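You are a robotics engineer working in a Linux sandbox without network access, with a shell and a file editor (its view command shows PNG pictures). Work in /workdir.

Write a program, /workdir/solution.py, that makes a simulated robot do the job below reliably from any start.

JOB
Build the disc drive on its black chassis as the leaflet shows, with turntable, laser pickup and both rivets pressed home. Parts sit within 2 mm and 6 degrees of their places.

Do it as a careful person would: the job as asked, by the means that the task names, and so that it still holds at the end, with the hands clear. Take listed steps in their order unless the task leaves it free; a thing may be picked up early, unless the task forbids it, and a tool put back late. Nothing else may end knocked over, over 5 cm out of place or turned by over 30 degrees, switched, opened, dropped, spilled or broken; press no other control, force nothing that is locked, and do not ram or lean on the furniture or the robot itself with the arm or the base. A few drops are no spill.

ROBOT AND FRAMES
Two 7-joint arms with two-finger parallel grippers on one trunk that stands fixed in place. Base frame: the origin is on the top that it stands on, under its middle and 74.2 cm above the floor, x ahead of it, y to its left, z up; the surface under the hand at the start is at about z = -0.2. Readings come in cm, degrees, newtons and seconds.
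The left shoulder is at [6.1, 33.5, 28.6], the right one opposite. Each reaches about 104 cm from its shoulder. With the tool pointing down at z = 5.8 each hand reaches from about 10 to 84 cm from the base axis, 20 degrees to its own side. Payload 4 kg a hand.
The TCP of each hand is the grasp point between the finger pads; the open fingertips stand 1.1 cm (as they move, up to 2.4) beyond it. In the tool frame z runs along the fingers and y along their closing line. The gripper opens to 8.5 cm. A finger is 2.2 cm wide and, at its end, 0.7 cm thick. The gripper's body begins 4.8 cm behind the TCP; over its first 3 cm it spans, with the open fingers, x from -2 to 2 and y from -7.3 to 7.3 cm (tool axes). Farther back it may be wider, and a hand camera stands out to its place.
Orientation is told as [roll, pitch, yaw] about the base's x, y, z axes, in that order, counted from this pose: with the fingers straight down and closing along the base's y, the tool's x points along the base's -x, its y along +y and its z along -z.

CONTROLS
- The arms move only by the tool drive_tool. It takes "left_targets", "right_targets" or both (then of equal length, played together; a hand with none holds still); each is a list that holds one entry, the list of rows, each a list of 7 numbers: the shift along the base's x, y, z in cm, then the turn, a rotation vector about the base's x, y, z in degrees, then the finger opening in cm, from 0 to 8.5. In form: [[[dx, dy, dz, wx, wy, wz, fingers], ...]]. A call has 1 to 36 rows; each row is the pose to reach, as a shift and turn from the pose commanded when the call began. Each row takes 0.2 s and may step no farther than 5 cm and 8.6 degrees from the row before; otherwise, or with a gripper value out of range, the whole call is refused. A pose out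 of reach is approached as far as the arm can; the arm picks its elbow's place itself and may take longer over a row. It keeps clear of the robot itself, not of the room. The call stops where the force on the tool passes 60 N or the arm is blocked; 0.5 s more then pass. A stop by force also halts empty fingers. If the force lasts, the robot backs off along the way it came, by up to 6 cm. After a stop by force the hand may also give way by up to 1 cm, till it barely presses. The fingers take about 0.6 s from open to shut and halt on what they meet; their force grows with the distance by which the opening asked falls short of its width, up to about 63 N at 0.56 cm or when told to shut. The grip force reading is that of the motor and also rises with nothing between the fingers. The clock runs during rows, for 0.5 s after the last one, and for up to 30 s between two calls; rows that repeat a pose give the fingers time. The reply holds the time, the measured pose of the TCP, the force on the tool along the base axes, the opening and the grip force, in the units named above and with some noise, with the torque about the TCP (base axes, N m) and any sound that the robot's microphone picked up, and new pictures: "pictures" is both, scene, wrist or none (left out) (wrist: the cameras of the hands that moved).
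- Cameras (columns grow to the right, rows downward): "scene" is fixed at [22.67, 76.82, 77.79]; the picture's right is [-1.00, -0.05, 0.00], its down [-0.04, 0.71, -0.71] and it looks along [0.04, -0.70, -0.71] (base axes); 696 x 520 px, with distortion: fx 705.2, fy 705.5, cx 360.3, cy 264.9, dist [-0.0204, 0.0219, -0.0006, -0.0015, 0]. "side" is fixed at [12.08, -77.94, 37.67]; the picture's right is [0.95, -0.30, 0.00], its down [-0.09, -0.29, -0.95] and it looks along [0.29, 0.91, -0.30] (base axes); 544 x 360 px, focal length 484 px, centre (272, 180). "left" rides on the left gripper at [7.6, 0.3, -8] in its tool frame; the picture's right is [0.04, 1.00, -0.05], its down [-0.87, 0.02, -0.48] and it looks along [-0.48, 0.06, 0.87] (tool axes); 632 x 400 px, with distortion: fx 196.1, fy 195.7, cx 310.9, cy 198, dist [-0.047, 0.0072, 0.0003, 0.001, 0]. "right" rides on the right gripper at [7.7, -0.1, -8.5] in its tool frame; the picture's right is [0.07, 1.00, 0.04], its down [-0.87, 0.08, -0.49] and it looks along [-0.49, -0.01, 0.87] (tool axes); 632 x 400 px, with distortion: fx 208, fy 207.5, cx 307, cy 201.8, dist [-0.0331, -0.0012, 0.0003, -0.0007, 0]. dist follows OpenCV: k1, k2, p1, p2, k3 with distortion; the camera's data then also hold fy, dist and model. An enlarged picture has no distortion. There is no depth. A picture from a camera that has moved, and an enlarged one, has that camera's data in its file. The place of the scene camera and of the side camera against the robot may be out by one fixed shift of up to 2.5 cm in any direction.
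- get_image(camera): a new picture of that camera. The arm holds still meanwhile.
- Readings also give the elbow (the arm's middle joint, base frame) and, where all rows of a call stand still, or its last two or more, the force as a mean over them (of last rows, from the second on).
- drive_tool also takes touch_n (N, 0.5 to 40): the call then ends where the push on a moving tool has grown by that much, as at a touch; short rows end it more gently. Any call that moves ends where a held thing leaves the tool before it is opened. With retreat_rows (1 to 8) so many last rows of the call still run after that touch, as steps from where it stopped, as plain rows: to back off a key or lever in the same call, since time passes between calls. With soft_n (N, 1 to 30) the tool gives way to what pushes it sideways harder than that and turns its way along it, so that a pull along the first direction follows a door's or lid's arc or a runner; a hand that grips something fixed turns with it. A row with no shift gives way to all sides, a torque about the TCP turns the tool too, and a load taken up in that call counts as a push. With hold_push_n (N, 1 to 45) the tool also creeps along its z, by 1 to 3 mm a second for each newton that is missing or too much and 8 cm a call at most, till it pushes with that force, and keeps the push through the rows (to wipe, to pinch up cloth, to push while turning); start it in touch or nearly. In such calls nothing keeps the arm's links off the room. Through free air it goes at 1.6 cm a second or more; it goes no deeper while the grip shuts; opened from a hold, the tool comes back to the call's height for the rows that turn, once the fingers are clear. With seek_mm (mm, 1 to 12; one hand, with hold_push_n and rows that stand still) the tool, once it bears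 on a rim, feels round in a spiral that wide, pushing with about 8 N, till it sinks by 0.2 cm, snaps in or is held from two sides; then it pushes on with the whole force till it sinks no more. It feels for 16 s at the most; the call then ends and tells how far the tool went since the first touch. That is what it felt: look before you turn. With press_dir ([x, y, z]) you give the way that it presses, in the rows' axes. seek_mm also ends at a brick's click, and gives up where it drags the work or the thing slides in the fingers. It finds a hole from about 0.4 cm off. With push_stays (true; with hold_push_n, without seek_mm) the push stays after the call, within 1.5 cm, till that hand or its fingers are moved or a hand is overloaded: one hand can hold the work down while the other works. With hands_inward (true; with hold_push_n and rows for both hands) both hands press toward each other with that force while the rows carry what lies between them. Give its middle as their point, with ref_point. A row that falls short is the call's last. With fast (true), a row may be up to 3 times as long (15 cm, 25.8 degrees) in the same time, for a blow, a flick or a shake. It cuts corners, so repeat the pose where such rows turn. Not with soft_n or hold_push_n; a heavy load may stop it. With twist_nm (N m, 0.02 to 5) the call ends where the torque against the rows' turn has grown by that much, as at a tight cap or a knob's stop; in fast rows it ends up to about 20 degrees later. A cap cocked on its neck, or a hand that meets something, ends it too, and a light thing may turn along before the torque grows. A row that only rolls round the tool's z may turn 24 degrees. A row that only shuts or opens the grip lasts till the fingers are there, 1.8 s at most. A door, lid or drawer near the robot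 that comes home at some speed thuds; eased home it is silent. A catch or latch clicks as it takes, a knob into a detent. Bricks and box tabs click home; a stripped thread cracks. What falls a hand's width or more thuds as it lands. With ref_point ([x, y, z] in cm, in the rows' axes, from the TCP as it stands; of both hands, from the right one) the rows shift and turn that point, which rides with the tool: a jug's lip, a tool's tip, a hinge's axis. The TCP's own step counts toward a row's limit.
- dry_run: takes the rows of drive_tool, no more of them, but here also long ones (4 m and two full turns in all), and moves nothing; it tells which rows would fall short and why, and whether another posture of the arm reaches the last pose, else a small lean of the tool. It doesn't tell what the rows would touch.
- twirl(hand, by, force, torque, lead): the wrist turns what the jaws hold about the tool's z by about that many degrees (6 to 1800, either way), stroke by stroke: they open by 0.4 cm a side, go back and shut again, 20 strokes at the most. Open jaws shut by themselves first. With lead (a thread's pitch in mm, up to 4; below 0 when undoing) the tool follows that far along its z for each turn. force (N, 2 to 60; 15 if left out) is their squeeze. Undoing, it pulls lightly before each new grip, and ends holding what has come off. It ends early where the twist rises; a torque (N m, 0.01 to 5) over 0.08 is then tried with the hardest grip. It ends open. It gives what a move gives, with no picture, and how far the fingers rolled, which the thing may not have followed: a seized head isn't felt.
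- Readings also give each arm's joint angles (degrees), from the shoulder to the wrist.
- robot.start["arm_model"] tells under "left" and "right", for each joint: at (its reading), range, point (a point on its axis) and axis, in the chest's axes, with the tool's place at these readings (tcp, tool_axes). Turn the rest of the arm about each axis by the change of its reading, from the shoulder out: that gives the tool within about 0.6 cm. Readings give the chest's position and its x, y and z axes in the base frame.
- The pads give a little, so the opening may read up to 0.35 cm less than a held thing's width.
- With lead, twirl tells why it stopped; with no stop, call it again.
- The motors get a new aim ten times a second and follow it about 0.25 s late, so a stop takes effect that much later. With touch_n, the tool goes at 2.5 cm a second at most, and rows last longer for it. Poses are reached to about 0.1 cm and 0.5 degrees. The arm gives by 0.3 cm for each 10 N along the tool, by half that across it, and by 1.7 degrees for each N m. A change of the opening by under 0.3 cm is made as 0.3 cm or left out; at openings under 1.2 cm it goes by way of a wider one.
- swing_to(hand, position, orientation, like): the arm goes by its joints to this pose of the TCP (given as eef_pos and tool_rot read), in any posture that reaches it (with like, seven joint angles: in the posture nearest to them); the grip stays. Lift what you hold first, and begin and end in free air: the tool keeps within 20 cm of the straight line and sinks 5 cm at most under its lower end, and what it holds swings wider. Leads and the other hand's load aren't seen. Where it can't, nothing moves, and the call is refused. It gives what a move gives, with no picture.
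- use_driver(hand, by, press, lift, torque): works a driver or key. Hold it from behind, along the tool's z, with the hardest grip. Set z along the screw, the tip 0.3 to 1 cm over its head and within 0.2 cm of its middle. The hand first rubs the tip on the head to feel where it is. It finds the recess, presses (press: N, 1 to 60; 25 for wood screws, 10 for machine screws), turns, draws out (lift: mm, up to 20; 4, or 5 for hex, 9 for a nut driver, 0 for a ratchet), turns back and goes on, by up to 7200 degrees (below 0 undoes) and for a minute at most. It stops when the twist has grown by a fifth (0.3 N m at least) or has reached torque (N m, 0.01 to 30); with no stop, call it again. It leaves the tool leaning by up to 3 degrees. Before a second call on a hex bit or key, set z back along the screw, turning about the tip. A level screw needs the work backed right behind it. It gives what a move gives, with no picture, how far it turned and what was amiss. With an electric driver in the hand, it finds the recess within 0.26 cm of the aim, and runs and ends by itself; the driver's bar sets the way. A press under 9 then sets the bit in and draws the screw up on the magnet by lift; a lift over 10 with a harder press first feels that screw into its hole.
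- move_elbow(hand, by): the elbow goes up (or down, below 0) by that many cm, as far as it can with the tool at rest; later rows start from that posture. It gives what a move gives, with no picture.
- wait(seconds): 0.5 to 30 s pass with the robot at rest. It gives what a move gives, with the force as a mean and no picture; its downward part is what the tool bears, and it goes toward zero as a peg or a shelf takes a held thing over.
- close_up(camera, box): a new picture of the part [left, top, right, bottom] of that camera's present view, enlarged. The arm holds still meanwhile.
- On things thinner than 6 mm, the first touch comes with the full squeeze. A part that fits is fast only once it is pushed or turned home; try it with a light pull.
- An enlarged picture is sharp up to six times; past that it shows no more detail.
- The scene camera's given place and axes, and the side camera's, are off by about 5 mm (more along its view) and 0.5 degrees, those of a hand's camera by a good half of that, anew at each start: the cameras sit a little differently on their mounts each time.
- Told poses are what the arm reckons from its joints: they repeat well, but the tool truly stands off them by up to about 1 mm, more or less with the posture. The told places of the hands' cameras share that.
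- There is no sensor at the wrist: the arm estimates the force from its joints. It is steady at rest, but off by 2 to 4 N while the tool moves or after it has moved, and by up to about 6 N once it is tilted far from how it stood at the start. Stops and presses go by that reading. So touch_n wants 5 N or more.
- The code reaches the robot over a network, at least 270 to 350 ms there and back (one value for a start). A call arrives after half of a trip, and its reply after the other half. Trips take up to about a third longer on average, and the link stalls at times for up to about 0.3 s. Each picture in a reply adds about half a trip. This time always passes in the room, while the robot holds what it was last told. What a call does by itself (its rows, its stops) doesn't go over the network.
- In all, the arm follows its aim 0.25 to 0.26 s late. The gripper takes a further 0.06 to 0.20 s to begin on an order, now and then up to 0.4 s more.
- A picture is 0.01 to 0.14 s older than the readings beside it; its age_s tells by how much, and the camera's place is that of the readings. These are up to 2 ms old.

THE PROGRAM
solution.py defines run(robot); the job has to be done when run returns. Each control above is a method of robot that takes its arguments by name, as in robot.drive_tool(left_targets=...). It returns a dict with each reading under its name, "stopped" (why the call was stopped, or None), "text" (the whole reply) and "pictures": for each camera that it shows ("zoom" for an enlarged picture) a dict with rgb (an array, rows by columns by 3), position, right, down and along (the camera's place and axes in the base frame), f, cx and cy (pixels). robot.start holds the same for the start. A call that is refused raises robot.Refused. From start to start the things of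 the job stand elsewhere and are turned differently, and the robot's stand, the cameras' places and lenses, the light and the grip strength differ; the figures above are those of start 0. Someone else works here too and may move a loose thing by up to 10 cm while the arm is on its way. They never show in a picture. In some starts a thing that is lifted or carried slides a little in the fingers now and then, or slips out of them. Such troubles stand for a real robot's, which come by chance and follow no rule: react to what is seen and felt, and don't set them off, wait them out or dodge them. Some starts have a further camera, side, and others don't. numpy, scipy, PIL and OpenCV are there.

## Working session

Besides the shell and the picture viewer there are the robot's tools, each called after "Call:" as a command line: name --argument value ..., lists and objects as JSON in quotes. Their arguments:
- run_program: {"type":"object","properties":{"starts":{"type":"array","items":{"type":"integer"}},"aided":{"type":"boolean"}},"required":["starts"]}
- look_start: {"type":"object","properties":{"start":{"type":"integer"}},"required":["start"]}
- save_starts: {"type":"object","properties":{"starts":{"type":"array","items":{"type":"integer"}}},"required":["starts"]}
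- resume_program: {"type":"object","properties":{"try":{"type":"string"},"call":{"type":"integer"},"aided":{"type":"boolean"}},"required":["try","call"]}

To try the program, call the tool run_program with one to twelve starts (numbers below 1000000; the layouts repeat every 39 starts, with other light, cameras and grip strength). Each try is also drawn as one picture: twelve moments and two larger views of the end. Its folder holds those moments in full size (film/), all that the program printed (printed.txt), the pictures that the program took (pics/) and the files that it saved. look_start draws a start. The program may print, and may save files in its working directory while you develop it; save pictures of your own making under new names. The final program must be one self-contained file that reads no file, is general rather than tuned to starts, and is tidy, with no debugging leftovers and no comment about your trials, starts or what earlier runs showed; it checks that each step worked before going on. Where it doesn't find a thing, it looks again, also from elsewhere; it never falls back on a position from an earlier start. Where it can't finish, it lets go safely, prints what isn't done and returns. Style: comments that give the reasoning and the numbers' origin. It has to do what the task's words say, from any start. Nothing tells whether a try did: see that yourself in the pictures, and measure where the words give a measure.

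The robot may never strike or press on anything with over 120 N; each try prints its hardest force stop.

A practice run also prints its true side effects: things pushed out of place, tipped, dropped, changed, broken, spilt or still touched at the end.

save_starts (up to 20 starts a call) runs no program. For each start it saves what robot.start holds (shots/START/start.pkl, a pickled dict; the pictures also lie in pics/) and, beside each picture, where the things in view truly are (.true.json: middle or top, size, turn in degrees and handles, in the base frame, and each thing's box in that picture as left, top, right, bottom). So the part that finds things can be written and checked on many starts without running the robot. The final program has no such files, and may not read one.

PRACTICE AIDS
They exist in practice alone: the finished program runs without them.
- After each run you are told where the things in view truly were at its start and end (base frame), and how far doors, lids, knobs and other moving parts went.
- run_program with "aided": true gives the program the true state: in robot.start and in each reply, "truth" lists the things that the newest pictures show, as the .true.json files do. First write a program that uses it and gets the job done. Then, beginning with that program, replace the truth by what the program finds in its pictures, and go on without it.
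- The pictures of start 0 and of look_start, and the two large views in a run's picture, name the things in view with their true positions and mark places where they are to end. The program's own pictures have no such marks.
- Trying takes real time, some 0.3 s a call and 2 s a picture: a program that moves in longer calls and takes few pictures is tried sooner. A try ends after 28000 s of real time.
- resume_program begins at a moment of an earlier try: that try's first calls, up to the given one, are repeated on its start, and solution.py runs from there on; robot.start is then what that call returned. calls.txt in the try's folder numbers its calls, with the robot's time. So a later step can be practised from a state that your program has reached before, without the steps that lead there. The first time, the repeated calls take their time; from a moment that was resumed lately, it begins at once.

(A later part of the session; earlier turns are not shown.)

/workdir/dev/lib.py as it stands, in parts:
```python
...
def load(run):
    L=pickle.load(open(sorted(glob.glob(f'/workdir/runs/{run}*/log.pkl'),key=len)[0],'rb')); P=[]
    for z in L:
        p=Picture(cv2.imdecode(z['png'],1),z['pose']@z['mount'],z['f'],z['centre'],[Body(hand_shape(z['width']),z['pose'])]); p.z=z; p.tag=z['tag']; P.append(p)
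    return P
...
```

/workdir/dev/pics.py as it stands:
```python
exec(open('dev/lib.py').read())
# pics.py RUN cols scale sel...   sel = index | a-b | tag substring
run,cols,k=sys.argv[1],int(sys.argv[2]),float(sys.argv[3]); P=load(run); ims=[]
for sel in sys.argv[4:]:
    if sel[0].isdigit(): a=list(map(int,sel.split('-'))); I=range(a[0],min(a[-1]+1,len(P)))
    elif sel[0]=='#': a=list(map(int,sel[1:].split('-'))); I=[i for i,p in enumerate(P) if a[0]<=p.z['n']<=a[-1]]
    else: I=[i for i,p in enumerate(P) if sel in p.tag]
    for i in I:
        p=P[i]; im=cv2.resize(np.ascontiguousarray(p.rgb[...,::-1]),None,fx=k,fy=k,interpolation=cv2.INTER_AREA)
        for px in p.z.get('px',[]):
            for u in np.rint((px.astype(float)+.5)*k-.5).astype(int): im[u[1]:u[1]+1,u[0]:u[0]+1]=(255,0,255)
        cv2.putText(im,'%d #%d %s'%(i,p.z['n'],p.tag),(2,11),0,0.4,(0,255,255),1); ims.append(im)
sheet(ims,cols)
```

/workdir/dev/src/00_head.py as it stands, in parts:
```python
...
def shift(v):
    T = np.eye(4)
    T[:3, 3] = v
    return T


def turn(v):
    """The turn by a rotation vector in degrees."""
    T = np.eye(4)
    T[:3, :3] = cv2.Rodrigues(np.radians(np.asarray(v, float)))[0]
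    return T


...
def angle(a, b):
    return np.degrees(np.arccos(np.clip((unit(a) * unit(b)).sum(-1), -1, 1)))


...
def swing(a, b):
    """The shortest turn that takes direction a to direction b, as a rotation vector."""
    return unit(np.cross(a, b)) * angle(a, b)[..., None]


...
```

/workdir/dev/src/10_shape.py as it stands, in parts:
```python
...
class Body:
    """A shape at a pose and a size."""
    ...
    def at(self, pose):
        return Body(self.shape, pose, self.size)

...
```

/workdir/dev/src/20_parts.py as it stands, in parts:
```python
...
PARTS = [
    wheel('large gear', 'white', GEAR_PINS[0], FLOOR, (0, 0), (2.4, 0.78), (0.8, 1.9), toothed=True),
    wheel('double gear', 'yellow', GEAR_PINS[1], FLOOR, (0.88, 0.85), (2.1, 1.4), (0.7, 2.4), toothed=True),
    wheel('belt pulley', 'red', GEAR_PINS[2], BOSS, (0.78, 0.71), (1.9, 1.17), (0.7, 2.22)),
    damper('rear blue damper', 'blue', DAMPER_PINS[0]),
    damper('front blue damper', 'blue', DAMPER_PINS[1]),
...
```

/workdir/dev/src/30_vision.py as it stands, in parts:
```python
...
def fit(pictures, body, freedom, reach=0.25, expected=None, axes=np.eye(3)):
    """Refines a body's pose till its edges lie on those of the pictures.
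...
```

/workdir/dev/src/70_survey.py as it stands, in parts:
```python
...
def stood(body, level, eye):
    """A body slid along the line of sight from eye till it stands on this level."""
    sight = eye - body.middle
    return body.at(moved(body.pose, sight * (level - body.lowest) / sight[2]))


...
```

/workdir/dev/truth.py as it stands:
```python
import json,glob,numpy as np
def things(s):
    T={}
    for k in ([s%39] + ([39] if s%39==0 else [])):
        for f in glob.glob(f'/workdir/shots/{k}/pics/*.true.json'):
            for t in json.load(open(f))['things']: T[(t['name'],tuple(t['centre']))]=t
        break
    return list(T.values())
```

Call:
run_program --starts '[84,88,102]'

```text
start 84: the program ran to its end; ended at 981 s after 494 calls; force stops 0; side effects: none; picture: runs/016_start84/film.png
truly, at the start (base frame, cm): rubber damper middle [27.0, 1.2, 1.3], turned 44.0 degrees; rubber damper middle [23.5, 10.3, 1.3], turned -24.0 degrees; rubber damper middle [18.2, -0.1, 0.4], turned -3.0 degrees; rubber damper middle [48.1, 8.6, 1.3], turned -171.0 degrees; motor frame middle [43.8, -36.8, 1.5], turned 99.0 degrees; large gear middle [27.9, -44.1, 1.6], turned -61.0 degrees; double gear middle [46.5, -4.9, 1.8], turned -9.0 degrees; belt pulley middle [32.8, 4.8, 1.7], turned 113.0 degrees; clamp bridge middle [24.5, -35.6, 1.2], turned 36.0 degrees; disc clamper middle [17.8, -18.5, 0.7], turned -7.0 degrees; laser pickup middle [36.3, -40.1, 1.3], turned 95.0 degrees; disc turntable middle [28.2, 11.5, 1.3], turned -37.0 degrees; push rivet middle [22.8, -14.8, 1.3], turned -36.0 degrees; push rivet middle [25.2, -10.8, 1.3], turned 126.0 degrees; disc drive leaflet middle [60.9, -17.5, 12.2], turned -91.0 degrees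; drive chassis middle [35.3, -15.5, 3.6], turned -91.0 degrees
truly, at the end (base frame, cm): rubber damper middle [37.3, -13.8, 2.5], turned 8.0 degrees; rubber damper middle [33.3, -13.6, 2.5], turned -60.0 degrees; rubber damper middle [33.1, -22.8, 2.5], turned -8.0 degrees; rubber damper middle [37.1, -22.9, 2.5], turned -173.0 degrees; motor frame middle [35.2, -18.2, 4.1], turned -91.0 degrees; large gear middle [32.0, -9.2, 2.7], turned -72.0 degrees; double gear middle [35.1, -8.1, 3.0], turned 10.0 degrees; belt pulley middle [37.7, -9.4, 3.7], turned 136.0 degrees; clamp bridge middle [35.3, -15.5, 6.5], turned 89.0 degrees; disc clamper middle [35.2, -15.5, 6.7], turned 54.0 degrees; laser pickup middle [35.1, -19.8, 4.8], turned -92.0 degrees; disc turntable middle [35.2, -15.4, 4.8], turned -91.0 degrees; push rivet middle [30.1, -15.4, 6.2], turned 103.0 degrees; push rivet middle [40.4, -15.6, 6.2], turned -128.0 degrees; green signal plug middle [37.3, -69.2, 0.3], turned 52.0 degrees; green signal plug middle [37.3, -60.8, 0.3], turned 101.0 degrees
Trying again: the fingers can't get at the laser pickup.
Trying again: the fingers met something on their way down to the rear rivet.
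Trying again: the fingers met something on their way down to the rear rivet.
The drive is built.

start 88: the program ran to its end; ended at 779 s after 423 calls; force stops 0; side effects: none; picture: runs/016_start88/film.png
truly, at the start (base frame, cm): rubber damper middle [27.0, 5.0, 1.4], turned -138.0 degrees; rubber damper middle [29.7, -1.4, 1.4], turned -38.0 degrees; rubber damper middle [23.8, -16.2, 1.4], turned -129.0 degrees; rubber damper middle [32.2, 15.3, 0.5], turned -84.0 degrees; motor frame middle [45.5, -39.1, 1.6], turned 165.0 degrees; large gear middle [47.7, 16.7, 1.2], turned 152.0 degrees; double gear middle [34.2, 5.6, 1.9], turned 79.0 degrees; belt pulley middle [47.7, 8.2, 1.8], turned -100.0 degrees; clamp bridge middle [27.7, -35.5, 1.3], turned -26.0 degrees; disc clamper middle [24.0, -20.6, 1.7], turned 119.0 degrees; laser pickup middle [34.1, -35.1, 1.4], turned -3.0 degrees; disc turntable middle [20.9, -36.3, 0.5], turned 96.0 degrees; push rivet middle [20.7, 7.2, 1.4], turned -85.0 degrees; push rivet middle [20.6, -4.1, 0.9], turned -159.0 degrees; drive chassis middle [37.2, -14.7, 3.7], turned -87.0 degrees; disc drive leaflet middle [63.2, -13.4, 13.9], turned -87.0 degrees
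truly, at the end (base frame, cm): rubber damper middle [39.0, -12.7, 2.6], turned -111.0 degrees; rubber damper middle [35.0, -13.0, 2.6], turned -34.0 degrees; rubber damper middle [35.5, -22.0, 2.6], turned -129.0 degrees; rubber damper middle [39.5, -21.9, 2.6], turned -78.0 degrees; motor frame middle [37.3, -17.4, 4.2], turned -87.0 degrees; large gear middle [33.5, -8.7, 2.9], turned 153.0 degrees; double gear middle [36.5, -7.4, 3.1], turned 86.0 degrees; belt pulley middle [39.1, -8.4, 3.8], turned -126.0 degrees; clamp bridge middle [37.2, -14.6, 6.6], turned -87.0 degrees; disc clamper middle [37.1, -14.6, 6.8], turned 47.0 degrees; laser pickup middle [37.4, -19.0, 4.9], turned -87.0 degrees; disc turntable middle [37.2, -14.6, 5.0], turned 89.0 degrees; push rivet middle [42.3, -14.4, 6.3], turned 141.0 degrees; push rivet middle [32.0, -14.9, 6.3], turned 88.0 degrees; green signal plug middle [41.4, -65.3, 0.4], turned 80.0 degrees; white signal plug middle [46.2, -68.8, 0.4], turned 93.0 degrees
Trying again: the double gear isn't where it was.
The drive is built.

start 102: the program ran to its end; ended at 1092 s after 561 calls; force stops 0; side effects: none; picture: runs/016_start102/film.png
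truly, at the start (base frame, cm): rubber damper middle [24.8, 19.2, 1.0], turned 88.0 degrees; rubber damper middle [29.5, 24.8, 0.3], turned -4.0 degrees; rubber damper middle [21.4, 14.3, 1.0], turned -150.0 degrees; rubber damper middle [18.0, 20.5, 0.2], turned 80.0 degrees; motor frame middle [39.8, -27.0, 1.2], turned -138.0 degrees; large gear middle [50.6, 23.0, 0.4], turned 157.0 degrees; double gear middle [32.4, 15.1, 1.5], turned 53.0 degrees; belt pulley middle [46.1, 0.7, 1.4], turned 159.0 degrees; clamp bridge middle [21.0, -18.9, 0.9], turned -2.0 degrees; disc clamper middle [15.5, -12.0, 0.5], turned -27.0 degrees; laser pickup middle [18.4, -2.0, 0.9], turned -46.0 degrees; disc turntable middle [26.7, -30.8, 0.8], turned -34.0 degrees; push rivet middle [32.6, 22.2, 1.0], turned -174.0 degrees; push rivet middle [27.6, 24.9, 0.6], turned 21.0 degrees; drive chassis middle [33.4, -3.9, 3.2], turned -95.0 degrees; disc drive leaflet middle [59.3, -6.0, 12.4], turned -95.0 degrees
truly, at the end (base frame, cm): rubber damper middle [35.4, -2.4, 2.1], turned 152.0 degrees; rubber damper middle [31.7, -2.1, 2.1], turned -144.0 degrees; rubber damper middle [34.8, -10.9, 2.1], turned -148.0 degrees; rubber damper middle [31.1, -10.6, 2.1], turned 73.0 degrees; motor frame middle [33.2, -6.5, 3.6], turned -94.0 degrees; large gear middle [30.8, 2.0, 2.4], turned 179.0 degrees; double gear middle [33.7, 2.9, 2.6], turned 55.0 degrees; belt pulley middle [36.0, 1.6, 3.3], turned 161.0 degrees; clamp bridge middle [33.4, -3.9, 5.9], turned 85.0 degrees; disc clamper middle [33.4, -3.9, 6.0], turned -111.0 degrees; laser pickup middle [33.1, -8.0, 4.3], turned -94.0 degrees; disc turntable middle [33.4, -3.9, 4.3], turned -51.0 degrees; push rivet middle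 [38.2, -4.3, 5.7], turned 74.0 degrees; push rivet middle [28.6, -3.6, 5.6], turned 167.0 degrees; small disc player middle [51.2, -60.0, 3.0], turned -95.0 degrees; white signal plug middle [37.5, -69.0, 0.1], turned 78.0 degrees
Trying again: the fingers met something on their way down to the front blue damper.
Trying again: the fingers met something on their way down to the front blue damper.
Trying again: the fingers met something on their way down to the front rivet.
The drive is built.
```

```bash
cd /workdir; ls runs/016_start84 runs/016_start84/film; dev/ins 016 '.'; for r in 84 88 102; do dev/lg 016_start$r | grep '^behold\|^==\|^pressed\|^touched' | awk '/^==/{printf "\n%s %s:",$2,$3} /^behold/{printf " b(%s z%s)",$2,$7} /^touched/{printf " t%s",$4} /^pressed/{printf " p%s@%s",$4,$NF}' | paste -s -d'|' ; done
```

```text
runs/016_start84:
calls.txt
film
film.png
log.pkl
log.txt
pics
printed.txt
solution.py

runs/016_start84/film:
00_0s.png
01_42s.png
02_79s.png
03_116s.png
04_165s.png
05_234s.png
06_330s.png
07_458s.png
08_631s.png
09_745s.png
10_874s.png
11_981s.png
102: lge d0.03 | dge d0.05 | bpu d0.05 | rbl d-0.02 | fbl L30 T | fbl1 L30 T | fbl2 L30 L30 d0.56 | ror d0 | for d0 | mfr d0.04 | t0 L30 d0.12 H | lpi d0.04 H | cbr d0.01 | dcl d0.01 | rri L72 d1.27 d1.23 d0.85 H | fri L30 T | fri1 L24 L66 d0.83 H
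84: lge L30 d-0.04 | dge d-0.01 | bpu d-0.04 | rbl d-0.02 | fbl d0.05 | ror d0.02 | for d-0.05 | mfr d0.01 | t0 d0.08 H | lpi T | lpi1 d0.39 d0.39 d0.39 S0.19 H | cbr d-0.01 | dcl d0 | rri L72 T | rri1 L72 T | rri2 L78 d0.54 H | fri L66 d0.79 H
88: lge d0.03 | dge T | dge1 d0.03 | bpu d-0.01 | rbl d0.02 | fbl d0.01 | ror d-0.03 | for d0.05 | mfr d0.02 | t0 d0.03 H | lpi d-0.01 H | cbr d0.01 | dcl d-0.06 | rri L77 d0.63 H | fri L30 L65 d0.77 H
|large gear: b(0.52 z-0.2)|double gear: b(0.63 z-0.09)|belt pulley: b(0.74 z-0.14)|rear blue: b(0.68 z-0.08)|front blue: b(0.49 z-0.06)|rear orange: b(0.7 z-0.13)|front orange: b(0.77 z-0.02)|motor frame: b(0.7 z-0.01)|turntable 0: b(0.76 z0.11) t0.14 p0@12 b(0.74 z-0.01)|laser pickup:|laser pickup: b(0.74 z-0.06) t0.2 p0.02@32 b(0.72 z-0.11)|clamp bridge: b(0.8 z0.02)|disc clamper: b(0.55 z-0.24)|rear rivet:|rear rivet:|rear rivet: b(0.6 z0.4) t0.4 p0.02@12 b(0.68 z-0.03)|front rivet: b(0.58 z0.72) t0.51 p-0.01@12 b(0.65 z-0.07)
|large gear: b(0.52 z0.01)|double gear:|double gear: b(0.56 z-0.04)|belt pulley: b(0.68 z-0.01)|rear blue: b(0.57 z-0.04)|front blue: b(0.61 z-0.02)|rear orange: b(0.72 z-0.01)|front orange: b(0.71 z0.03)|motor frame: b(0.7 z-0.02)|turntable 0: b(0.75 z-0.03) t0.12 p-0.05@32 b(0.82 z-0.17)|laser pickup: b(0.81 z-0.01) t0.19 p0.05@12 b(0.78 z-0.09)|clamp bridge: b(0.75 z-0.07)|disc clamper: b(0.64 z-0.05)|rear rivet: b(0.65 z0.59) t0.45 p-0.01@12 b(0.75 z0.02)|front rivet: b(0.62 z0.72) t0.55 p0.01@22 b(0.6 z-0.24)
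|large gear: b(0.48 z-0.01)|double gear: b(0.54 z0.05)|belt pulley: b(0.75 z-0.08)|rear blue: b(0.63 z-0.1)|front blue:|front blue:|front blue: b(0.57 z-0.08)|rear orange: b(0.67 z0.01)|front orange: b(0.71 z-0.08)|motor frame: b(0.62 z-0.01)|turntable 0: b(0.66 z0.05) t0.16 p-0.03@22 b(0.82 z-0.19)|laser pickup: b(0.75 z0.02) t0.2 p0.02@32 b(0.75 z-0.13)|clamp bridge: b(0.75 z-0.03)|disc clamper: b(0.64 z0.01)|rear rivet: b(0.63 z0.71) t0.76 p0.14@22 b(0.66 z0)|front rivet:|front rivet: b(0.63 z0.84) t0.93 p0.01@32 b(0.65 z-0.23)
```

View /workdir/runs/016_start84/film.png

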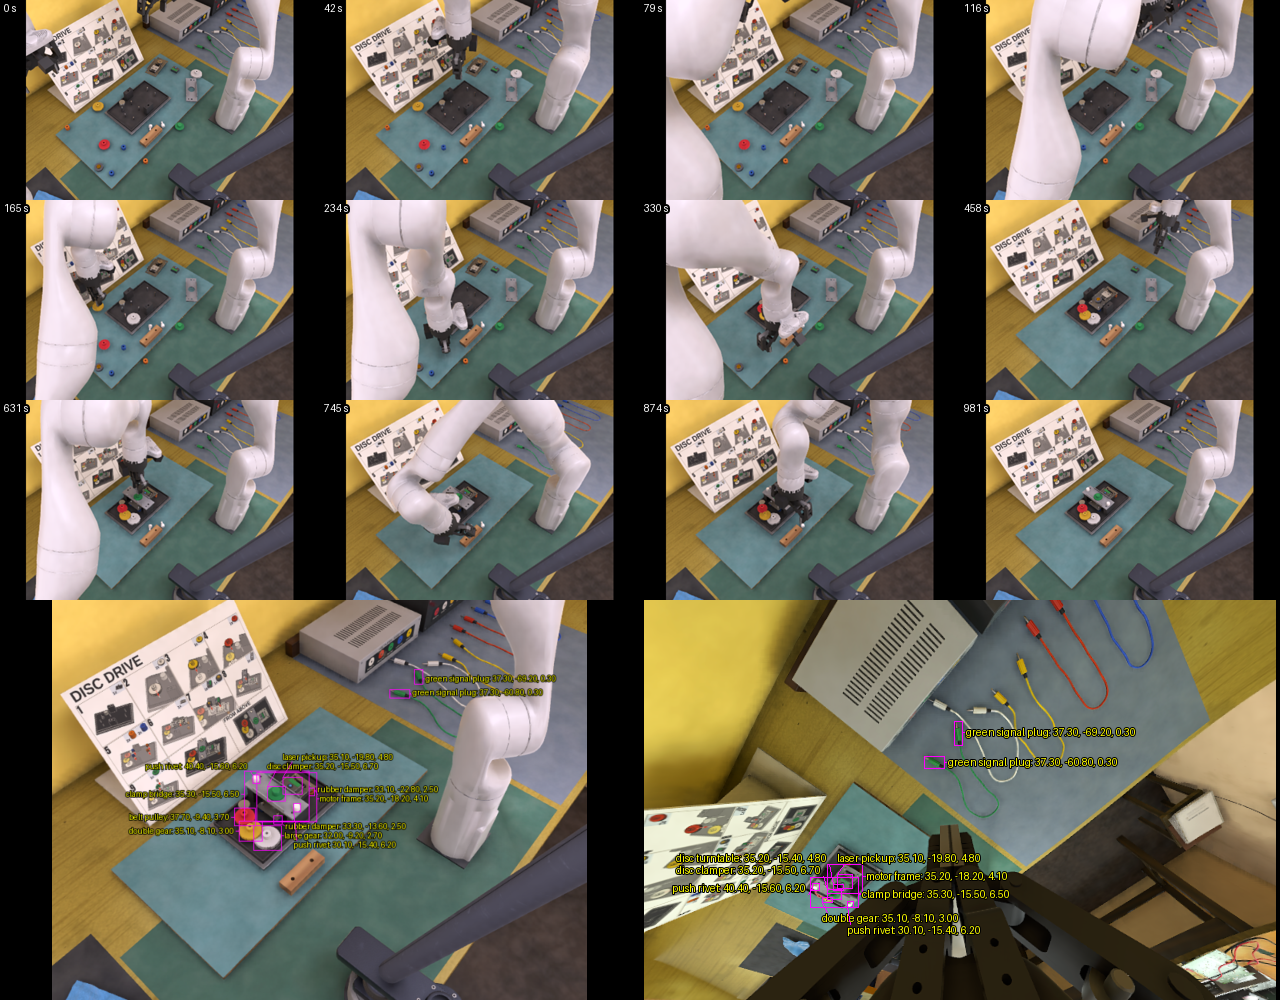

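```bash
cd /workdir && dev/lg 016_start84 | awk '/^== laser pickup 0/,/^== clamp/' | cut -c1-170 | head -60; echo; dev/lg 016_start84 | awk '/^== rear rivet 0/,/^== rear rivet 2/' | cut -c1-190 | grep -v move_
```

```text
== laser pickup 0
  #254 455/412s r drive 7  [31.72 -41.79 14.09] [-0.1 -0.2 -149.9] F [1 0.6 2] w 8.53 0.1 q [13 12 38 132 -12 39 63]  
inspect 0.8 0.91 197.55
  #256 458/414s r drive 3  [31.38 -46.54 11.91] [-19 10.6 -151.8] F [2.9 -2 1.3] w 8.53 0.2 q [-25 26 25 121 -30 56 102]  
inspect 0.51 0.6 119.23
grounded [0 0 0 0 0 0]
lies [36.07 -40.22 0.66] 3.49 0.25
TROUBLE the fingers can't get at the laser pickup
  #258 466/424s r drive 1  [31.3 -46.57 11.91] [-19 10.6 -151.8] F [2.5 -1.8 0.8] w 8.53 0 q [-25 26 25 121 -30 56 102]  
== laser pickup 1
  #259 467/425s r drive 3  [31.27 -41.92 13.37] [0.2 0.1 -150.3] F [1.1 -1.1 0.4] w 8.53 0 q [12 12 38 133 -13 36 65]  
inspect 0.78 0.89 186.38
  #261 470/427s r drive 3  [31.32 -46.49 12.03] [-19.2 11 -151.5] F [1.1 0.5 -0.2] w 8.53 0 q [-26 26 24 121 -29 56 102]  
inspect 0.56 0.49 126.39
grounded [0.01 -0.03 0.05 -0.95 -0.48 0.24]
lies [36.14 -40.18 1.38] 7.18 0.89
plan True 8.04 right 7.18 0.08 0.08
  #263 473/430s r drive 1  [31.3 -46.49 12.01] [-19.1 10.9 -151.5] F [1 0.7 -0.1] w 3.95 0 q [-26 26 24 121 -29 56 102]  
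  #264 477/432s r drive 15  [35.58 -41.18 6.5] [2.2 1.3 114.3] F [1.5 -3.3 0.8] w 3.95 0 q [23 33 51 131 -44 34 -4]  
  #265 479/433s r move_ 1 {'by': 4.090604202297996} [35.58 -41.23 6.51] [2.1 1.2 114.4] F [2.5 -3.4 0.8] w 3.95 0 q [5 27 24 130 -20 26 -30]  
  #266 480/434s r drive 4  [36.3 -39.96 5.49] [2.2 6.7 95.1] F [1.1 0 2.9] w 3.95 0 q [19 31 34 131 -24 24 -51]  
before grip 0.45 0.39 16.26 [0.04 -0.08 0 0.06 0 0.23]
  #268 484/436s r drive 8 {'touch_n': 7} [36.23 -40.04 3.27] [2.4 6.6 95.8] F [1.8 -0.1 2.6] w 3.95 0 q [15 34 29 132 -27 19 -48]  
  #269 485/438s r drive 1  [36.21 -40.04 3.27] [2.4 6.6 95.8] F [1.7 -0.2 2.8] w 2.99 17.8 q [15 34 29 132 -27 19 -48]  
gripped 2.99 2.99 17.8
in hand 0.52 0.64 69.08 [-0.12 -0.02 0 0.03 0 0.62]
in hand 0.66 0.55 109.09 [-0.14 0.07 -0.04 5.85 2.77 2.49]
  #271 487/443s r drive 3  [36.23 -39.98 5.77] [2.4 6.6 95.8] F [1.7 0.6 -0.7] w 2.99 17.9 q [19 30 34 131 -24 24 -50]  
  #272 490/447s r drive 13  [37.21 -28.61 8.95] [2.5 -1.7 -166.5] F [1.1 -4.4 0] w 2.99 17.7 q [15 23 6 127 0 31 3]  
  #273 494/451s r drive 13  [35.1 -19.84 8.3] [0.1 0 -91.3] F [1 -0.3 -0.3] w 2.99 17.7 q [11 25 -16 127 14 28 49]  
in hand 0.6 0.61 92.64 [0 0 0 -0.01 0 0.02]
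in hand 0.63 0.62 105.18 [0 0 -0.02 0 0 0.03]
in hand 0.7 0.85 133.15 [-0.1 -0.09 -0.1 -1.1 2.79 -1.97]
chassis 0.71 449.48 [0.03 0.02 -0.02 -0.02 0.03 0.03]
  #276 497/455s r drive 2  [35.11 -20.1 7.62] [-1.9 5.7 -94.1] F [1.8 0.4 1.7] w 2.99 17.9 q [1 27 -21 128 8 25 57]  
  #277 499/461s r drive 6 {'touch_n': 7} [35.16 -19.97 7.13] [-1.8 5.8 -93.9] F [3.1 -1.2 2.2] w 2.99 17.5 q [1 27 -21 128 9 24 57] TOUCH 
down [0.06 0.09 0.39 0.06 -0.26 0.18] entry 0.6 lift 0.08
  #278 500/465s r drive 3  [35.08 -20.15 8.34] [-2.1 5.6 -94] F [1.4 -0.9 1] w 2.99 17.4 q [0 26 -22 128 8 27 58]  
in hand 0.62 0.62 97.51 [0 0 0 -0.01 0 0.03]
in hand 0.61 0.61 97.9 [0 0 -0.01 0 0 0.03]
in hand 0.65 0.72 116.62 [-0.03 -0.06 -0.07 -1.24 0.54 0.03]
chassis 0.73 490.38 [0 0 -0.01 -0.04 0.01 -0.03]
  #281 503/469s r drive 2  [34.97 -20.08 7.57] [-2.1 5.5 -94.5] F [0.7 -1.4 1.9] w 2.99 17.5 q [1 27 -21 128 8 25 57]  
  #282 504/470s r drive 1  [35.02 -20.08 7.61] [-2.1 5.6 -94.5] F [0.7 -1.4 1.9] w 2.99 17.4 q [1 27 -21 128 8 25 57]  
  #283 506/471s r drive 1  [35.09 -20.08 7.59] [-2.1 5.6 -94.5] F [1 -1 1.5] w 2.99 17.8 q [1 27 -21 128 8 25 57]  
  #284 508/477s r drive 6 {'touch_n': 7} [35.17 -19.96 7.12] [-1.9 5.8 -94.1] F [2.1 -0.7 1.4] w 2.99 17.7 q [1 27 -21 128 9 24 57] TOUCH 
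down [0.07 0.1 0.39 0.1 -0.18 0.04] entry 0.6 lift 0.08
  #285 509/481s r drive 3  [35.02 -20.21 8.33] [-2.3 5.5 -94.1] F [1 -1.5 0.5] w 2.99 17.6 q [0 26 -22 128 8 27 57]  
in hand 0.62 0.61 97.6 [0 0 0 -0.01 0 0.03]
in hand 0.63 0.6 100.48 [0 0 0 0 0 0.03]
in hand 0.67 0.73 122.56 [-0.04 -0.07 -0.07 -1.31 0.81 -0.01]
chassis 0.72 462.59 [0 0 0.01 -0.02 0.01 0.01]
  #288 512/485s r drive 2  [35.12 -20.13 7.62] [-2.3 5.5 -94.2] F [1 -1.5 0.8] w 2.99 17.3 q [1 27 -21 128 8 26 57]  
  #289 513/486s r drive 1  [35.13 -20.12 7.64] [-2.3 5.5 -94.1] F [1 -1.4 0.7] w 2.99 17.7 q [1 27 -21 128 8 26 57]  
  #290 514/487s r drive 1  [35.05 -20.03 7.6] [-2.3 5.5 -94.1] F [1.1 -1.6 1] w 2.99 17.7 q [1 27 -21 128 8 26 57]  
  #291 516/489s r drive 1  [35.01 -20.06 7.71] [-1.9 5.9 -94.1] F [1.6 -1.9 0.9] w 2.99 17.4 q [0 27 -22 128 8 25 57]  
  #292 517/490s r drive 1  [35.03 -20.05 7.71] [-1.9 5.9 -94.1] F [1.5 -1.9 1] w 2.99 18 q [0 27 -22 128 8 25 57]  
  #293 519/496s r drive 6 {'touch_n': 7} [35.15 -19.99 7.13] [-1.9 6 -94] F [2.9 -1 2.6] w 2.99 17.4 q [1 28 -21 128 9 24 57] TOUCH 
down [0.05 0.07 0.39 0.31 -0.2 0.16] entry 0.6 lift 0.08
  #294 531/542s r drive 2 {'hold_push_n': 10 'seek_mm': 3 'press_dir': [0 0 -1]} [35.12 -19.86 6.93] [-1.3 5 -93.1] F [2 -3.1 3.4] w 2.99 17.6 q [3 28 -20 129 10 24 55] s

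== rear rivet 0
  #354 634/638s l drive 3  [26.44 -7.94 13.13] [0.3 0 60] F [0.3 -0.8 0.6] w 8.53 0.1 q [62 31 0 98 0 49 56]  
inspect 0.65 0.81 45.45
  #356 636/640s l drive 3  [26.52 -3.56 11.29] [-11.4 18.8 57.9] F [1.1 -1.9 0.6] w 8.53 0 q [33 25 -22 126 -16 13 83]  
inspect 0.67 0.83 101.35
grounded [0.01 0 -0.09 -1.22 -0.88 -0.2]
lies [25.35 -10.67 1.17] 88.97 0.94
plan True 25.71 right 16.97 72.1 0.36
  #358 646/653s r drive 1  [38.56 -65.54 35.95] [0.1 -0.2 135.1] F [1.6 1.9 1.3] w 1.79 0.1 q [-31 20 21 72 -7 88 6]  
  #359 650/655s l drive 14  [50.34 33.77 25.65] [8.6 3.7 156.5] F [3 -0.5 -0.1] w 8.53 0 q [3 21 16 90 -16 71 40]  
  #360 654/657s l drive 11  [38.51 65.47 36.02] [0.1 -0.1 -135.1] F [2.1 -1.1 -0.3] w 8.53 0 q [-19 22 40 72 -14 89 13]  
  #361 659/660s r drive 20  [26.45 -12.22 5.41] [0.2 -17.1 126.1] F [0.7 -1.1 1.2] w 1.79 0 q [20 29 -9 134 -34 21 -49]  
before grip 0.42 0.62 3.37 [-0.18 -0.04 0 0.02 0.02 0.25]
  #363 661/661s r drive 1  [26.3 -12.2 5.4] [0.1 -17 126.1] F [0.8 -1.1 1] w 1.79 0.1 q [20 29 -9 135 -35 21 -49]  
  #364 663/665s r drive 8 {'touch_n': 7} [26.32 -12.23 3.38] [0 -17.1 126.1] F [2.1 -1.4 2.5] w 1.79 0.1 q [18 34 -12 135 -37 16 -46] TOUCH 
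TROUBLE the fingers met something on their way down to the rear rivet
  #365 665/670s r drive 1  [26.35 -12.22 3.4] [0 -17 126.2] F [2.8 -1 2.7] w 2.24 0 q [18 34 -12 135 -37 16 -46]  
  #366 666/673s r drive 3  [26.29 -12.22 6.42] [0 -17 126.1] F [0.1 0.3 1.3] w 2.29 0 q [21 27 -8 134 -34 23 -50]  
== rear rivet 1
  #367 668/674s r drive 3  [23.44 -5.85 13.22] [-0.2 0 120] F [1.6 -1.6 2.5] w 8.53 0.1 q [81 18 30 124 -14 39 -101]  
inspect 0.73 0.88 61.29
  #369 670/676s r drive 3  [23.48 -1.77 10.44] [11.3 19.5 122] F [1 0.4 1.8] w 8.53 0.1 q [88 39 30 101 -8 63 -114]  
inspect 0.73 0.86 127.86
grounded [-0.01 -0.01 -0.1 -1.01 -0.74 0.19]
lies [25.32 -10.8 1.16] 88.55 0.93
plan True 24.35 right 16.55 72.1 0.36
  #372 682/689s r drive 1  [23.49 -1.8 10.41] [11.3 19.3 121.9] F [0.1 0.7 1.2] w 1.79 0 q [82 37 21 101 -2 62 -120]  
  #373 684/690s r drive 6  [26.34 -12.3 5.38] [-0.1 -16.7 126.3] F [0.6 0.9 0.4] w 1.79 0 q [14 30 -17 134 -24 19 -60]  
before grip 0.46 0.69 10.97 [-0.1 0.12 0 0.02 0.01 -0.25]
  #375 686/692s r drive 1  [26.33 -12.23 5.41] [0 -16.6 126.2] F [1.1 0.3 0.5] w 1.79 0 q [14 30 -17 134 -24 19 -60]  
  #376 688/695s r drive 8 {'touch_n': 7} [26.32 -12.17 3.41] [0 -16.7 125.7] F [1.6 -1.1 2] w 1.79 0.2 q [13 34 -18 135 -25 14 -59] TOUCH 
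TROUBLE the fingers met something on their way down to the rear rivet
  #377 690/699s r drive 1  [26.36 -12.14 3.43] [0 -16.6 125.7] F [2.5 -0.1 1.7] w 2.29 0 q [14 34 -18 135 -25 14 -59]  
  #378 691/702s r drive 3  [26.34 -12.16 6.41] [0 -16.6 125.7] F [0.3 -1 -0.7] w 2.29 0 q [15 28 -16 134 -24 21 -61]  
== rear rivet 2
```

```bash
cd /workdir && dev/lg 016_start102 | grep -B6 'TROUBLE' | cut -c1-190 | grep -v move_; dev/lg 016_start102 | grep '^lies\|^lay_out' | head -8
```

```text
lies [25.92 26.71 0.28] 91.7 -0.0
plan False 15.64 right 1.7 30 0
  #187 388/353s r drive 1  [23.4 17.92 9.73] [-11.1 18.9 -121.7] F [1 0 0.7] w 2.48 0.2 q [54 36 -17 107 6 17 -12]  
  #188 391/355s r drive 9  [25.14 26.46 4.34] [0.2 -1.9 -164.2] F [0.5 -0.2 -0.2] w 2.48 0 q [72 58 2 61 -4 61 -53]  
before grip 0.57 0.82 68.4 [0.04 0.02 0 0 -0.01 0.62]
  #190 393/357s r drive 8 {'touch_n': 7} [25.2 26.65 4.06] [0 -1.7 -164.1] F [0.3 -1.1 2] w 2.48 0.4 q [72 58 2 61 -3 61 -53] TOUCH 
TROUBLE the fingers met something on their way down to the front blue damper
--
lies [25.95 26.73 0.27] 89.97 0.0
plan False 18.88 right 0.03 30 0
  #197 418/386s r drive 1  [21.46 19.62 10.34] [-19.2 10.7 -151.9] F [0.4 0.6 1] w 2.52 0 q [62 35 -9 105 -5 19 -34]  
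  #198 420/387s r drive 5  [25.11 26.47 4.2] [0.2 -0.2 -163.8] F [0.1 -0.3 -0.7] w 2.52 0 q [74 57 4 62 -4 60 -53]  
before grip 0.58 0.82 70.91 [0.04 0.02 0 0 0.01 0.12]
  #200 423/389s r drive 8 {'touch_n': 7} [25.11 26.58 4.04] [-0.1 0.1 -163.8] F [0.6 0.2 0.7] w 2.52 0.2 q [74 57 4 63 -4 59 -53] TOUCH 
TROUBLE the fingers met something on their way down to the front blue damper
--
  #502 959/941s l drive 7  [38.5 65.6 35.98] [0.2 -0.1 -134.8] F [-0.5 -2.6 2] w 8.52 0.1 q [-34 20 17 72 -6 88 5]  
  #503 963/944s r drive 15  [45 -22.11 22.52] [-9.6 3.6 -128.6] F [-0.2 -0.8 0.4] w 2.2 0 q [7 20 -1 98 -9 65 47]  
  #504 967/946s r drive 16  [33.31 12.19 4.89] [0.4 60.1 -59.3] F [1.3 -0.6 2.4] w 2.2 0.1 q [0 71 -45 100 -34 30 130]  
before grip 0.77 0.95 38.64 [-0.04 0.06 0 -0.04 -0.02 0]
  #507 972/951s r drive 8 {'touch_n': 7} [33.31 12.15 3.7] [0.1 59.7 -59.7] F [2.2 -0.1 2.8] w 2.2 0 q [22 61 -8 101 -73 55 157] TOUCH 
TROUBLE the fingers met something on their way down to the front rivet
lay_out [33.46 -3.64 0.6] -94.47 0.93 [0 0 0 0 0 0] [1 1 1]
lay_out [33.47 -4.01 0.36] -94.52 0.92 [-0.21 -0.28 0.26 0.09 0.01 0.05] [1.03 1.06 1]
lay_out [33.46 -3.92 0.36] -94.47 0.92 [-0.14 -0.34 0 0.09 -0.3 0.01] [1 1.07 1]
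lies [50.62 23.05 0.4] 0 0.0
lies [32.41 15.1 1.47] 0 0.83
lies [46.08 0.71 1.38] 0 0.83
lies [24.79 19.19 1.01] 0 0.83
lies [29.55 24.8 0.27] 90.3 -0.0
```

```bash
cd /workdir && dev/lg 016_start102 | awk '/^== front blue damper 0/,/^== rear orange/' | cut -c1-150 | grep -v 'move_\|^inspect\|^in hand\|^grounded' | awk '!/^  #/||/touch/' ; grep -a '#190' runs/016_start102/log.txt | cut -c150-; python3 dev/pics.py 016_start102 3 0.7 '#189-189' '#199-199' '#505-506'; cp view/m.png view/a.png;  python3 dev/pics.py 016_start84 3 0.7 '#255-270' '#362-362' '#374-374'
```

```text
== front blue damper 0
lies [29.55 24.8 0.27] 90.3 -0.0
nudge right 2.6 [-4.24 4.24 0 0 0 0]
  #178 362/325s r drive 8 {'touch_n': 7} [30.09 25.42 2.17] [-0.3 0 -135.1] F [1.9 0 1.3] w 2.56 0 q [64 60 -6 61 6 58 -26]  
  #179 366/328s r drive 15 {'touch_n': 7} [25.88 29.7 2.22] [-0.3 0 -135.1] F [0.7 -0.2 0] w 2.56 0.1 q [69 63 -6 53 6 63 -30]  
scan [25.28 29.03 0.36] (7 True) 2s [('front blue damper' [25.9 26.7 0.3])]
lies [25.92 26.71 0.28] 91.7 -0.0
plan False 15.64 right 1.7 30 0
before grip 0.57 0.82 68.4 [0.04 0.02 0 0 -0.01 0.62]
  #190 393/357s r drive 8 {'touch_n': 7} [25.2 26.65 4.06] [0 -1.7 -164.1] F [0.3 -1.1 2] w 2.48 0.4 q [72 58 2 61 -3 61 -53] TOUCH 
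TROUBLE the fingers met something on their way down to the front blue damper
== front blue damper 1
lies [25.95 26.73 0.27] 89.97 0.0
plan False 18.88 right 0.03 30 0
before grip 0.58 0.82 70.91 [0.04 0.02 0 0 0.01 0.12]
  #200 423/389s r drive 8 {'touch_n': 7} [25.11 26.58 4.04] [-0.1 0.1 -163.8] F [0.6 0.2 0.7] w 2.52 0.2 q [74 57 4 63 -4 59 -53] TOUCH 
TROUBLE the fingers met something on their way down to the front blue damper
== front blue damper 2
scan [39.33 -31.46 0.36] (14 False) 8s [('motor frame' [39.9 -27.2 1.3]) ('turntable' [26.7 -30.9 0.8])]
scan [18.4 -29.83 0.36] (14 False) 3s []
scan [19.8 -11.88 0.36] (14 False) 5s [('clamp bridge' [21 -19.1 0.9]) ('disc clamper' [15.5 -12.1 0.5])]
scan [40.74 -13.52 0.36] (14 False) 2s []
scan [42.14 4.43 0.36] (14 False) 1s []
scan [21.2 6.06 0.36] (14 False) 4s [('rear orange damper' [21.5 14.2 1]) ('laser pickup' [18.2 -2.2 0.3])]
scan [22.61 24.01 0.36] (14 False) 2s [('front orange damper' [18 20.4 0.3]) ('rear rivet' [32.8 22 0.9]) ('front rivet' [26.8 24.9 0.6])]
scan [43.54 22.37 0.36] (14 False) 1s []
scan [48.23 31.03 0.36] (12 True) 1s []
scan [33.28 32.2 0.36] (12 True) 1s []
scan [16.33 33.53 0.36] (12 True) 1s [('front blue damper' [26 26.7 0.3])]
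lies [25.91 26.73 0.29] 87.22 0.0
plan False 22.68 right 15.25 30 0.3
before grip 0.58 0.61 28.59 [-0.05 0.04 0 0 0.02 -0.17]
  #235 514/479s r drive 8 {'touch_n': 7} [26.07 26.44 2.41] [-3.1 14.9 -75.1] F [1.7 0.2 0.4] w 2.31 0 q [58 54 -12 77 -2 38 41]  
gripped 1.29 1.33 4.9
  #240 523/488s r drive 8 {'touch_n': 7} [34.1 13.98 3.52] [-30.1 0 -90.1] F [1.5 -0.2 1.7] w 1.27 4.6 q [40 64 -15 58 -9 77 43]  
lies [32.92 14.26 1.11] 89.43 0.83
plan True 20.77 right 59.43 30.09 0.58
before grip 0.63 0.74 65.07 [0.08 -0.01 0 0 -0.04 0.04]
  #250 543/503s r drive 8 {'touch_n': 7} [31.41 14.26 2.73] [0.4 59.2 179] F [-0.3 0.3 1.2] w 2.52 0 q [101 63 15 98 66 50 -152]  
gripped 1.48 1.44 6.0
chassis 0.57 402.96 [-0.04 0 -0.03 -0.01 0 0.02]
  #259 558/518s r drive 10 {'touch_n': 7} [33.27 -2.05 4.93] [-0.1 -30 -175] F [-0.5 0.2 1.5] w 1.48 7.4 q [28 51 -13 87 -6 66 -31]  
half 0.03 1.18 0.19
  #261 560/523s r drive 5 {'touch_n': 7} [33.25 -2.06 4.27] [-0.1 -30 -175] F [0.4 0 1.4] w 1.48 7.4 q [29 52 -13 87 -6 66 -31]  
down [-0.04 -0.03 0.56 -0.1 -0.14 -0.02] entry 2.08 lift 0.58
behold 0.57 0.66 53.56 [0 0 -0.08 -0.17 0.8 0]
== rear orange damper 0
 in row 4 (right hand): the force on the tool changed by as much as was asked; the commanded pose now lies on the row's line, as far along as the tool go 
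```

View /workdir/view/a.png

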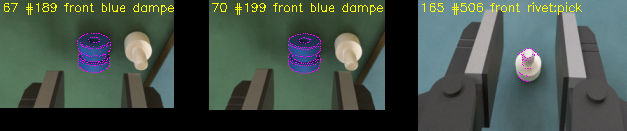

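View /workdir/view/m.png

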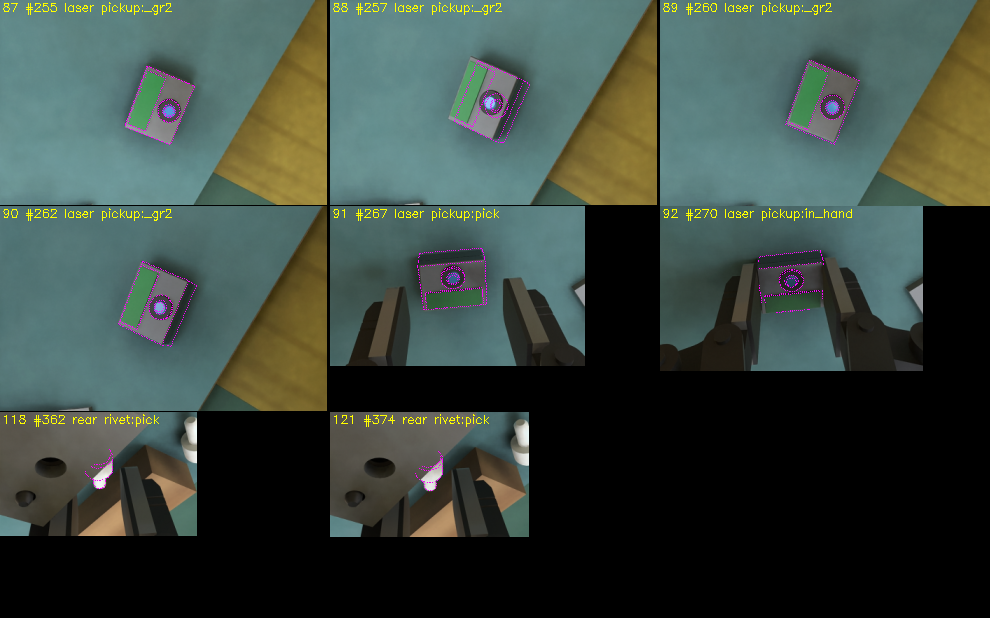

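```bash
cd /workdir && sed -n '/^Fit = /,/^def spots/p' dev/src/30_vision.py | head -150
```

```text
(no output)
```

```bash
cd /workdir && cat > /tmp/d4.py <<'E'
exec(open('dev/lib.py').read())
P=load('016_start84'); part=PARTS[9]
for a,b in (87,88),(89,90):
    ps=[P[a],P[b]]; pose,size=ps[0].z['bodies'][0]; body=Body(part.shape,pose,size)
    fr=(0.7,0.7,0.7,*[20/body.radius]*3)
    flat=body.at(shift(body.middle)@turn(swing(body.axis,Z))@shift(-body.middle)@body.pose)
    for nm,g in [('as is',body)]+[('flat%.1f'%l,stood(flat,l,ps[0].eye)) for l in (-0.3,0.3,0.6,0.9,1.2)]:
        f=fit(ps,fit(ps,g,fr,0.4).body,fr,0.2); print(nm,f.body.middle,'tilt %.1f'%angle(f.body.axis,Z),'%.2f %.2f %.0f'%(f.match,f.rim,f.score))
E
OMP_NUM_THREADS=1 python3 /tmp/d4.py; dev/lg 016_start84 | grep -a '^scan.*pickup'
```

```text
as is [ 36.14 -40.15   1.36] tilt 8.3 0.54 0.43 100
flat-0.3 [ 36.18 -40.16   1.39] tilt 6.9 0.53 0.39 77
flat0.3 [ 36.15 -40.17   1.39] tilt 8.2 0.53 0.39 86
flat0.6 [ 36.18 -40.16   1.41] tilt 7.0 0.52 0.38 72
flat0.9 [ 36.19 -40.15   1.4 ] tilt 6.5 0.53 0.39 80
flat1.2 [ 36.17 -40.16   1.4 ] tilt 7.7 0.53 0.38 79
as is [ 36.14 -40.14   1.33] tilt 5.4 0.55 0.47 114
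flat-0.3 [ 36.14 -40.13   1.33] tilt 4.4 0.55 0.47 120
flat0.3 [ 36.14 -40.15   1.31] tilt 6.3 0.55 0.47 119
flat0.6 [ 36.14 -40.15   1.31] tilt 5.6 0.55 0.46 117
flat0.9 [ 36.14 -40.15   1.32] tilt 6.1 0.55 0.47 121
flat1.2 [ 36.14 -40.15   1.32] tilt 6.2 0.55 0.46 119
scan [21.81 -42.18 0.49] (14 False) 2s [('large gear' [27.9 -44.5 0.6]) ('laser pickup' [36.4 -40.1 1.3])]
```

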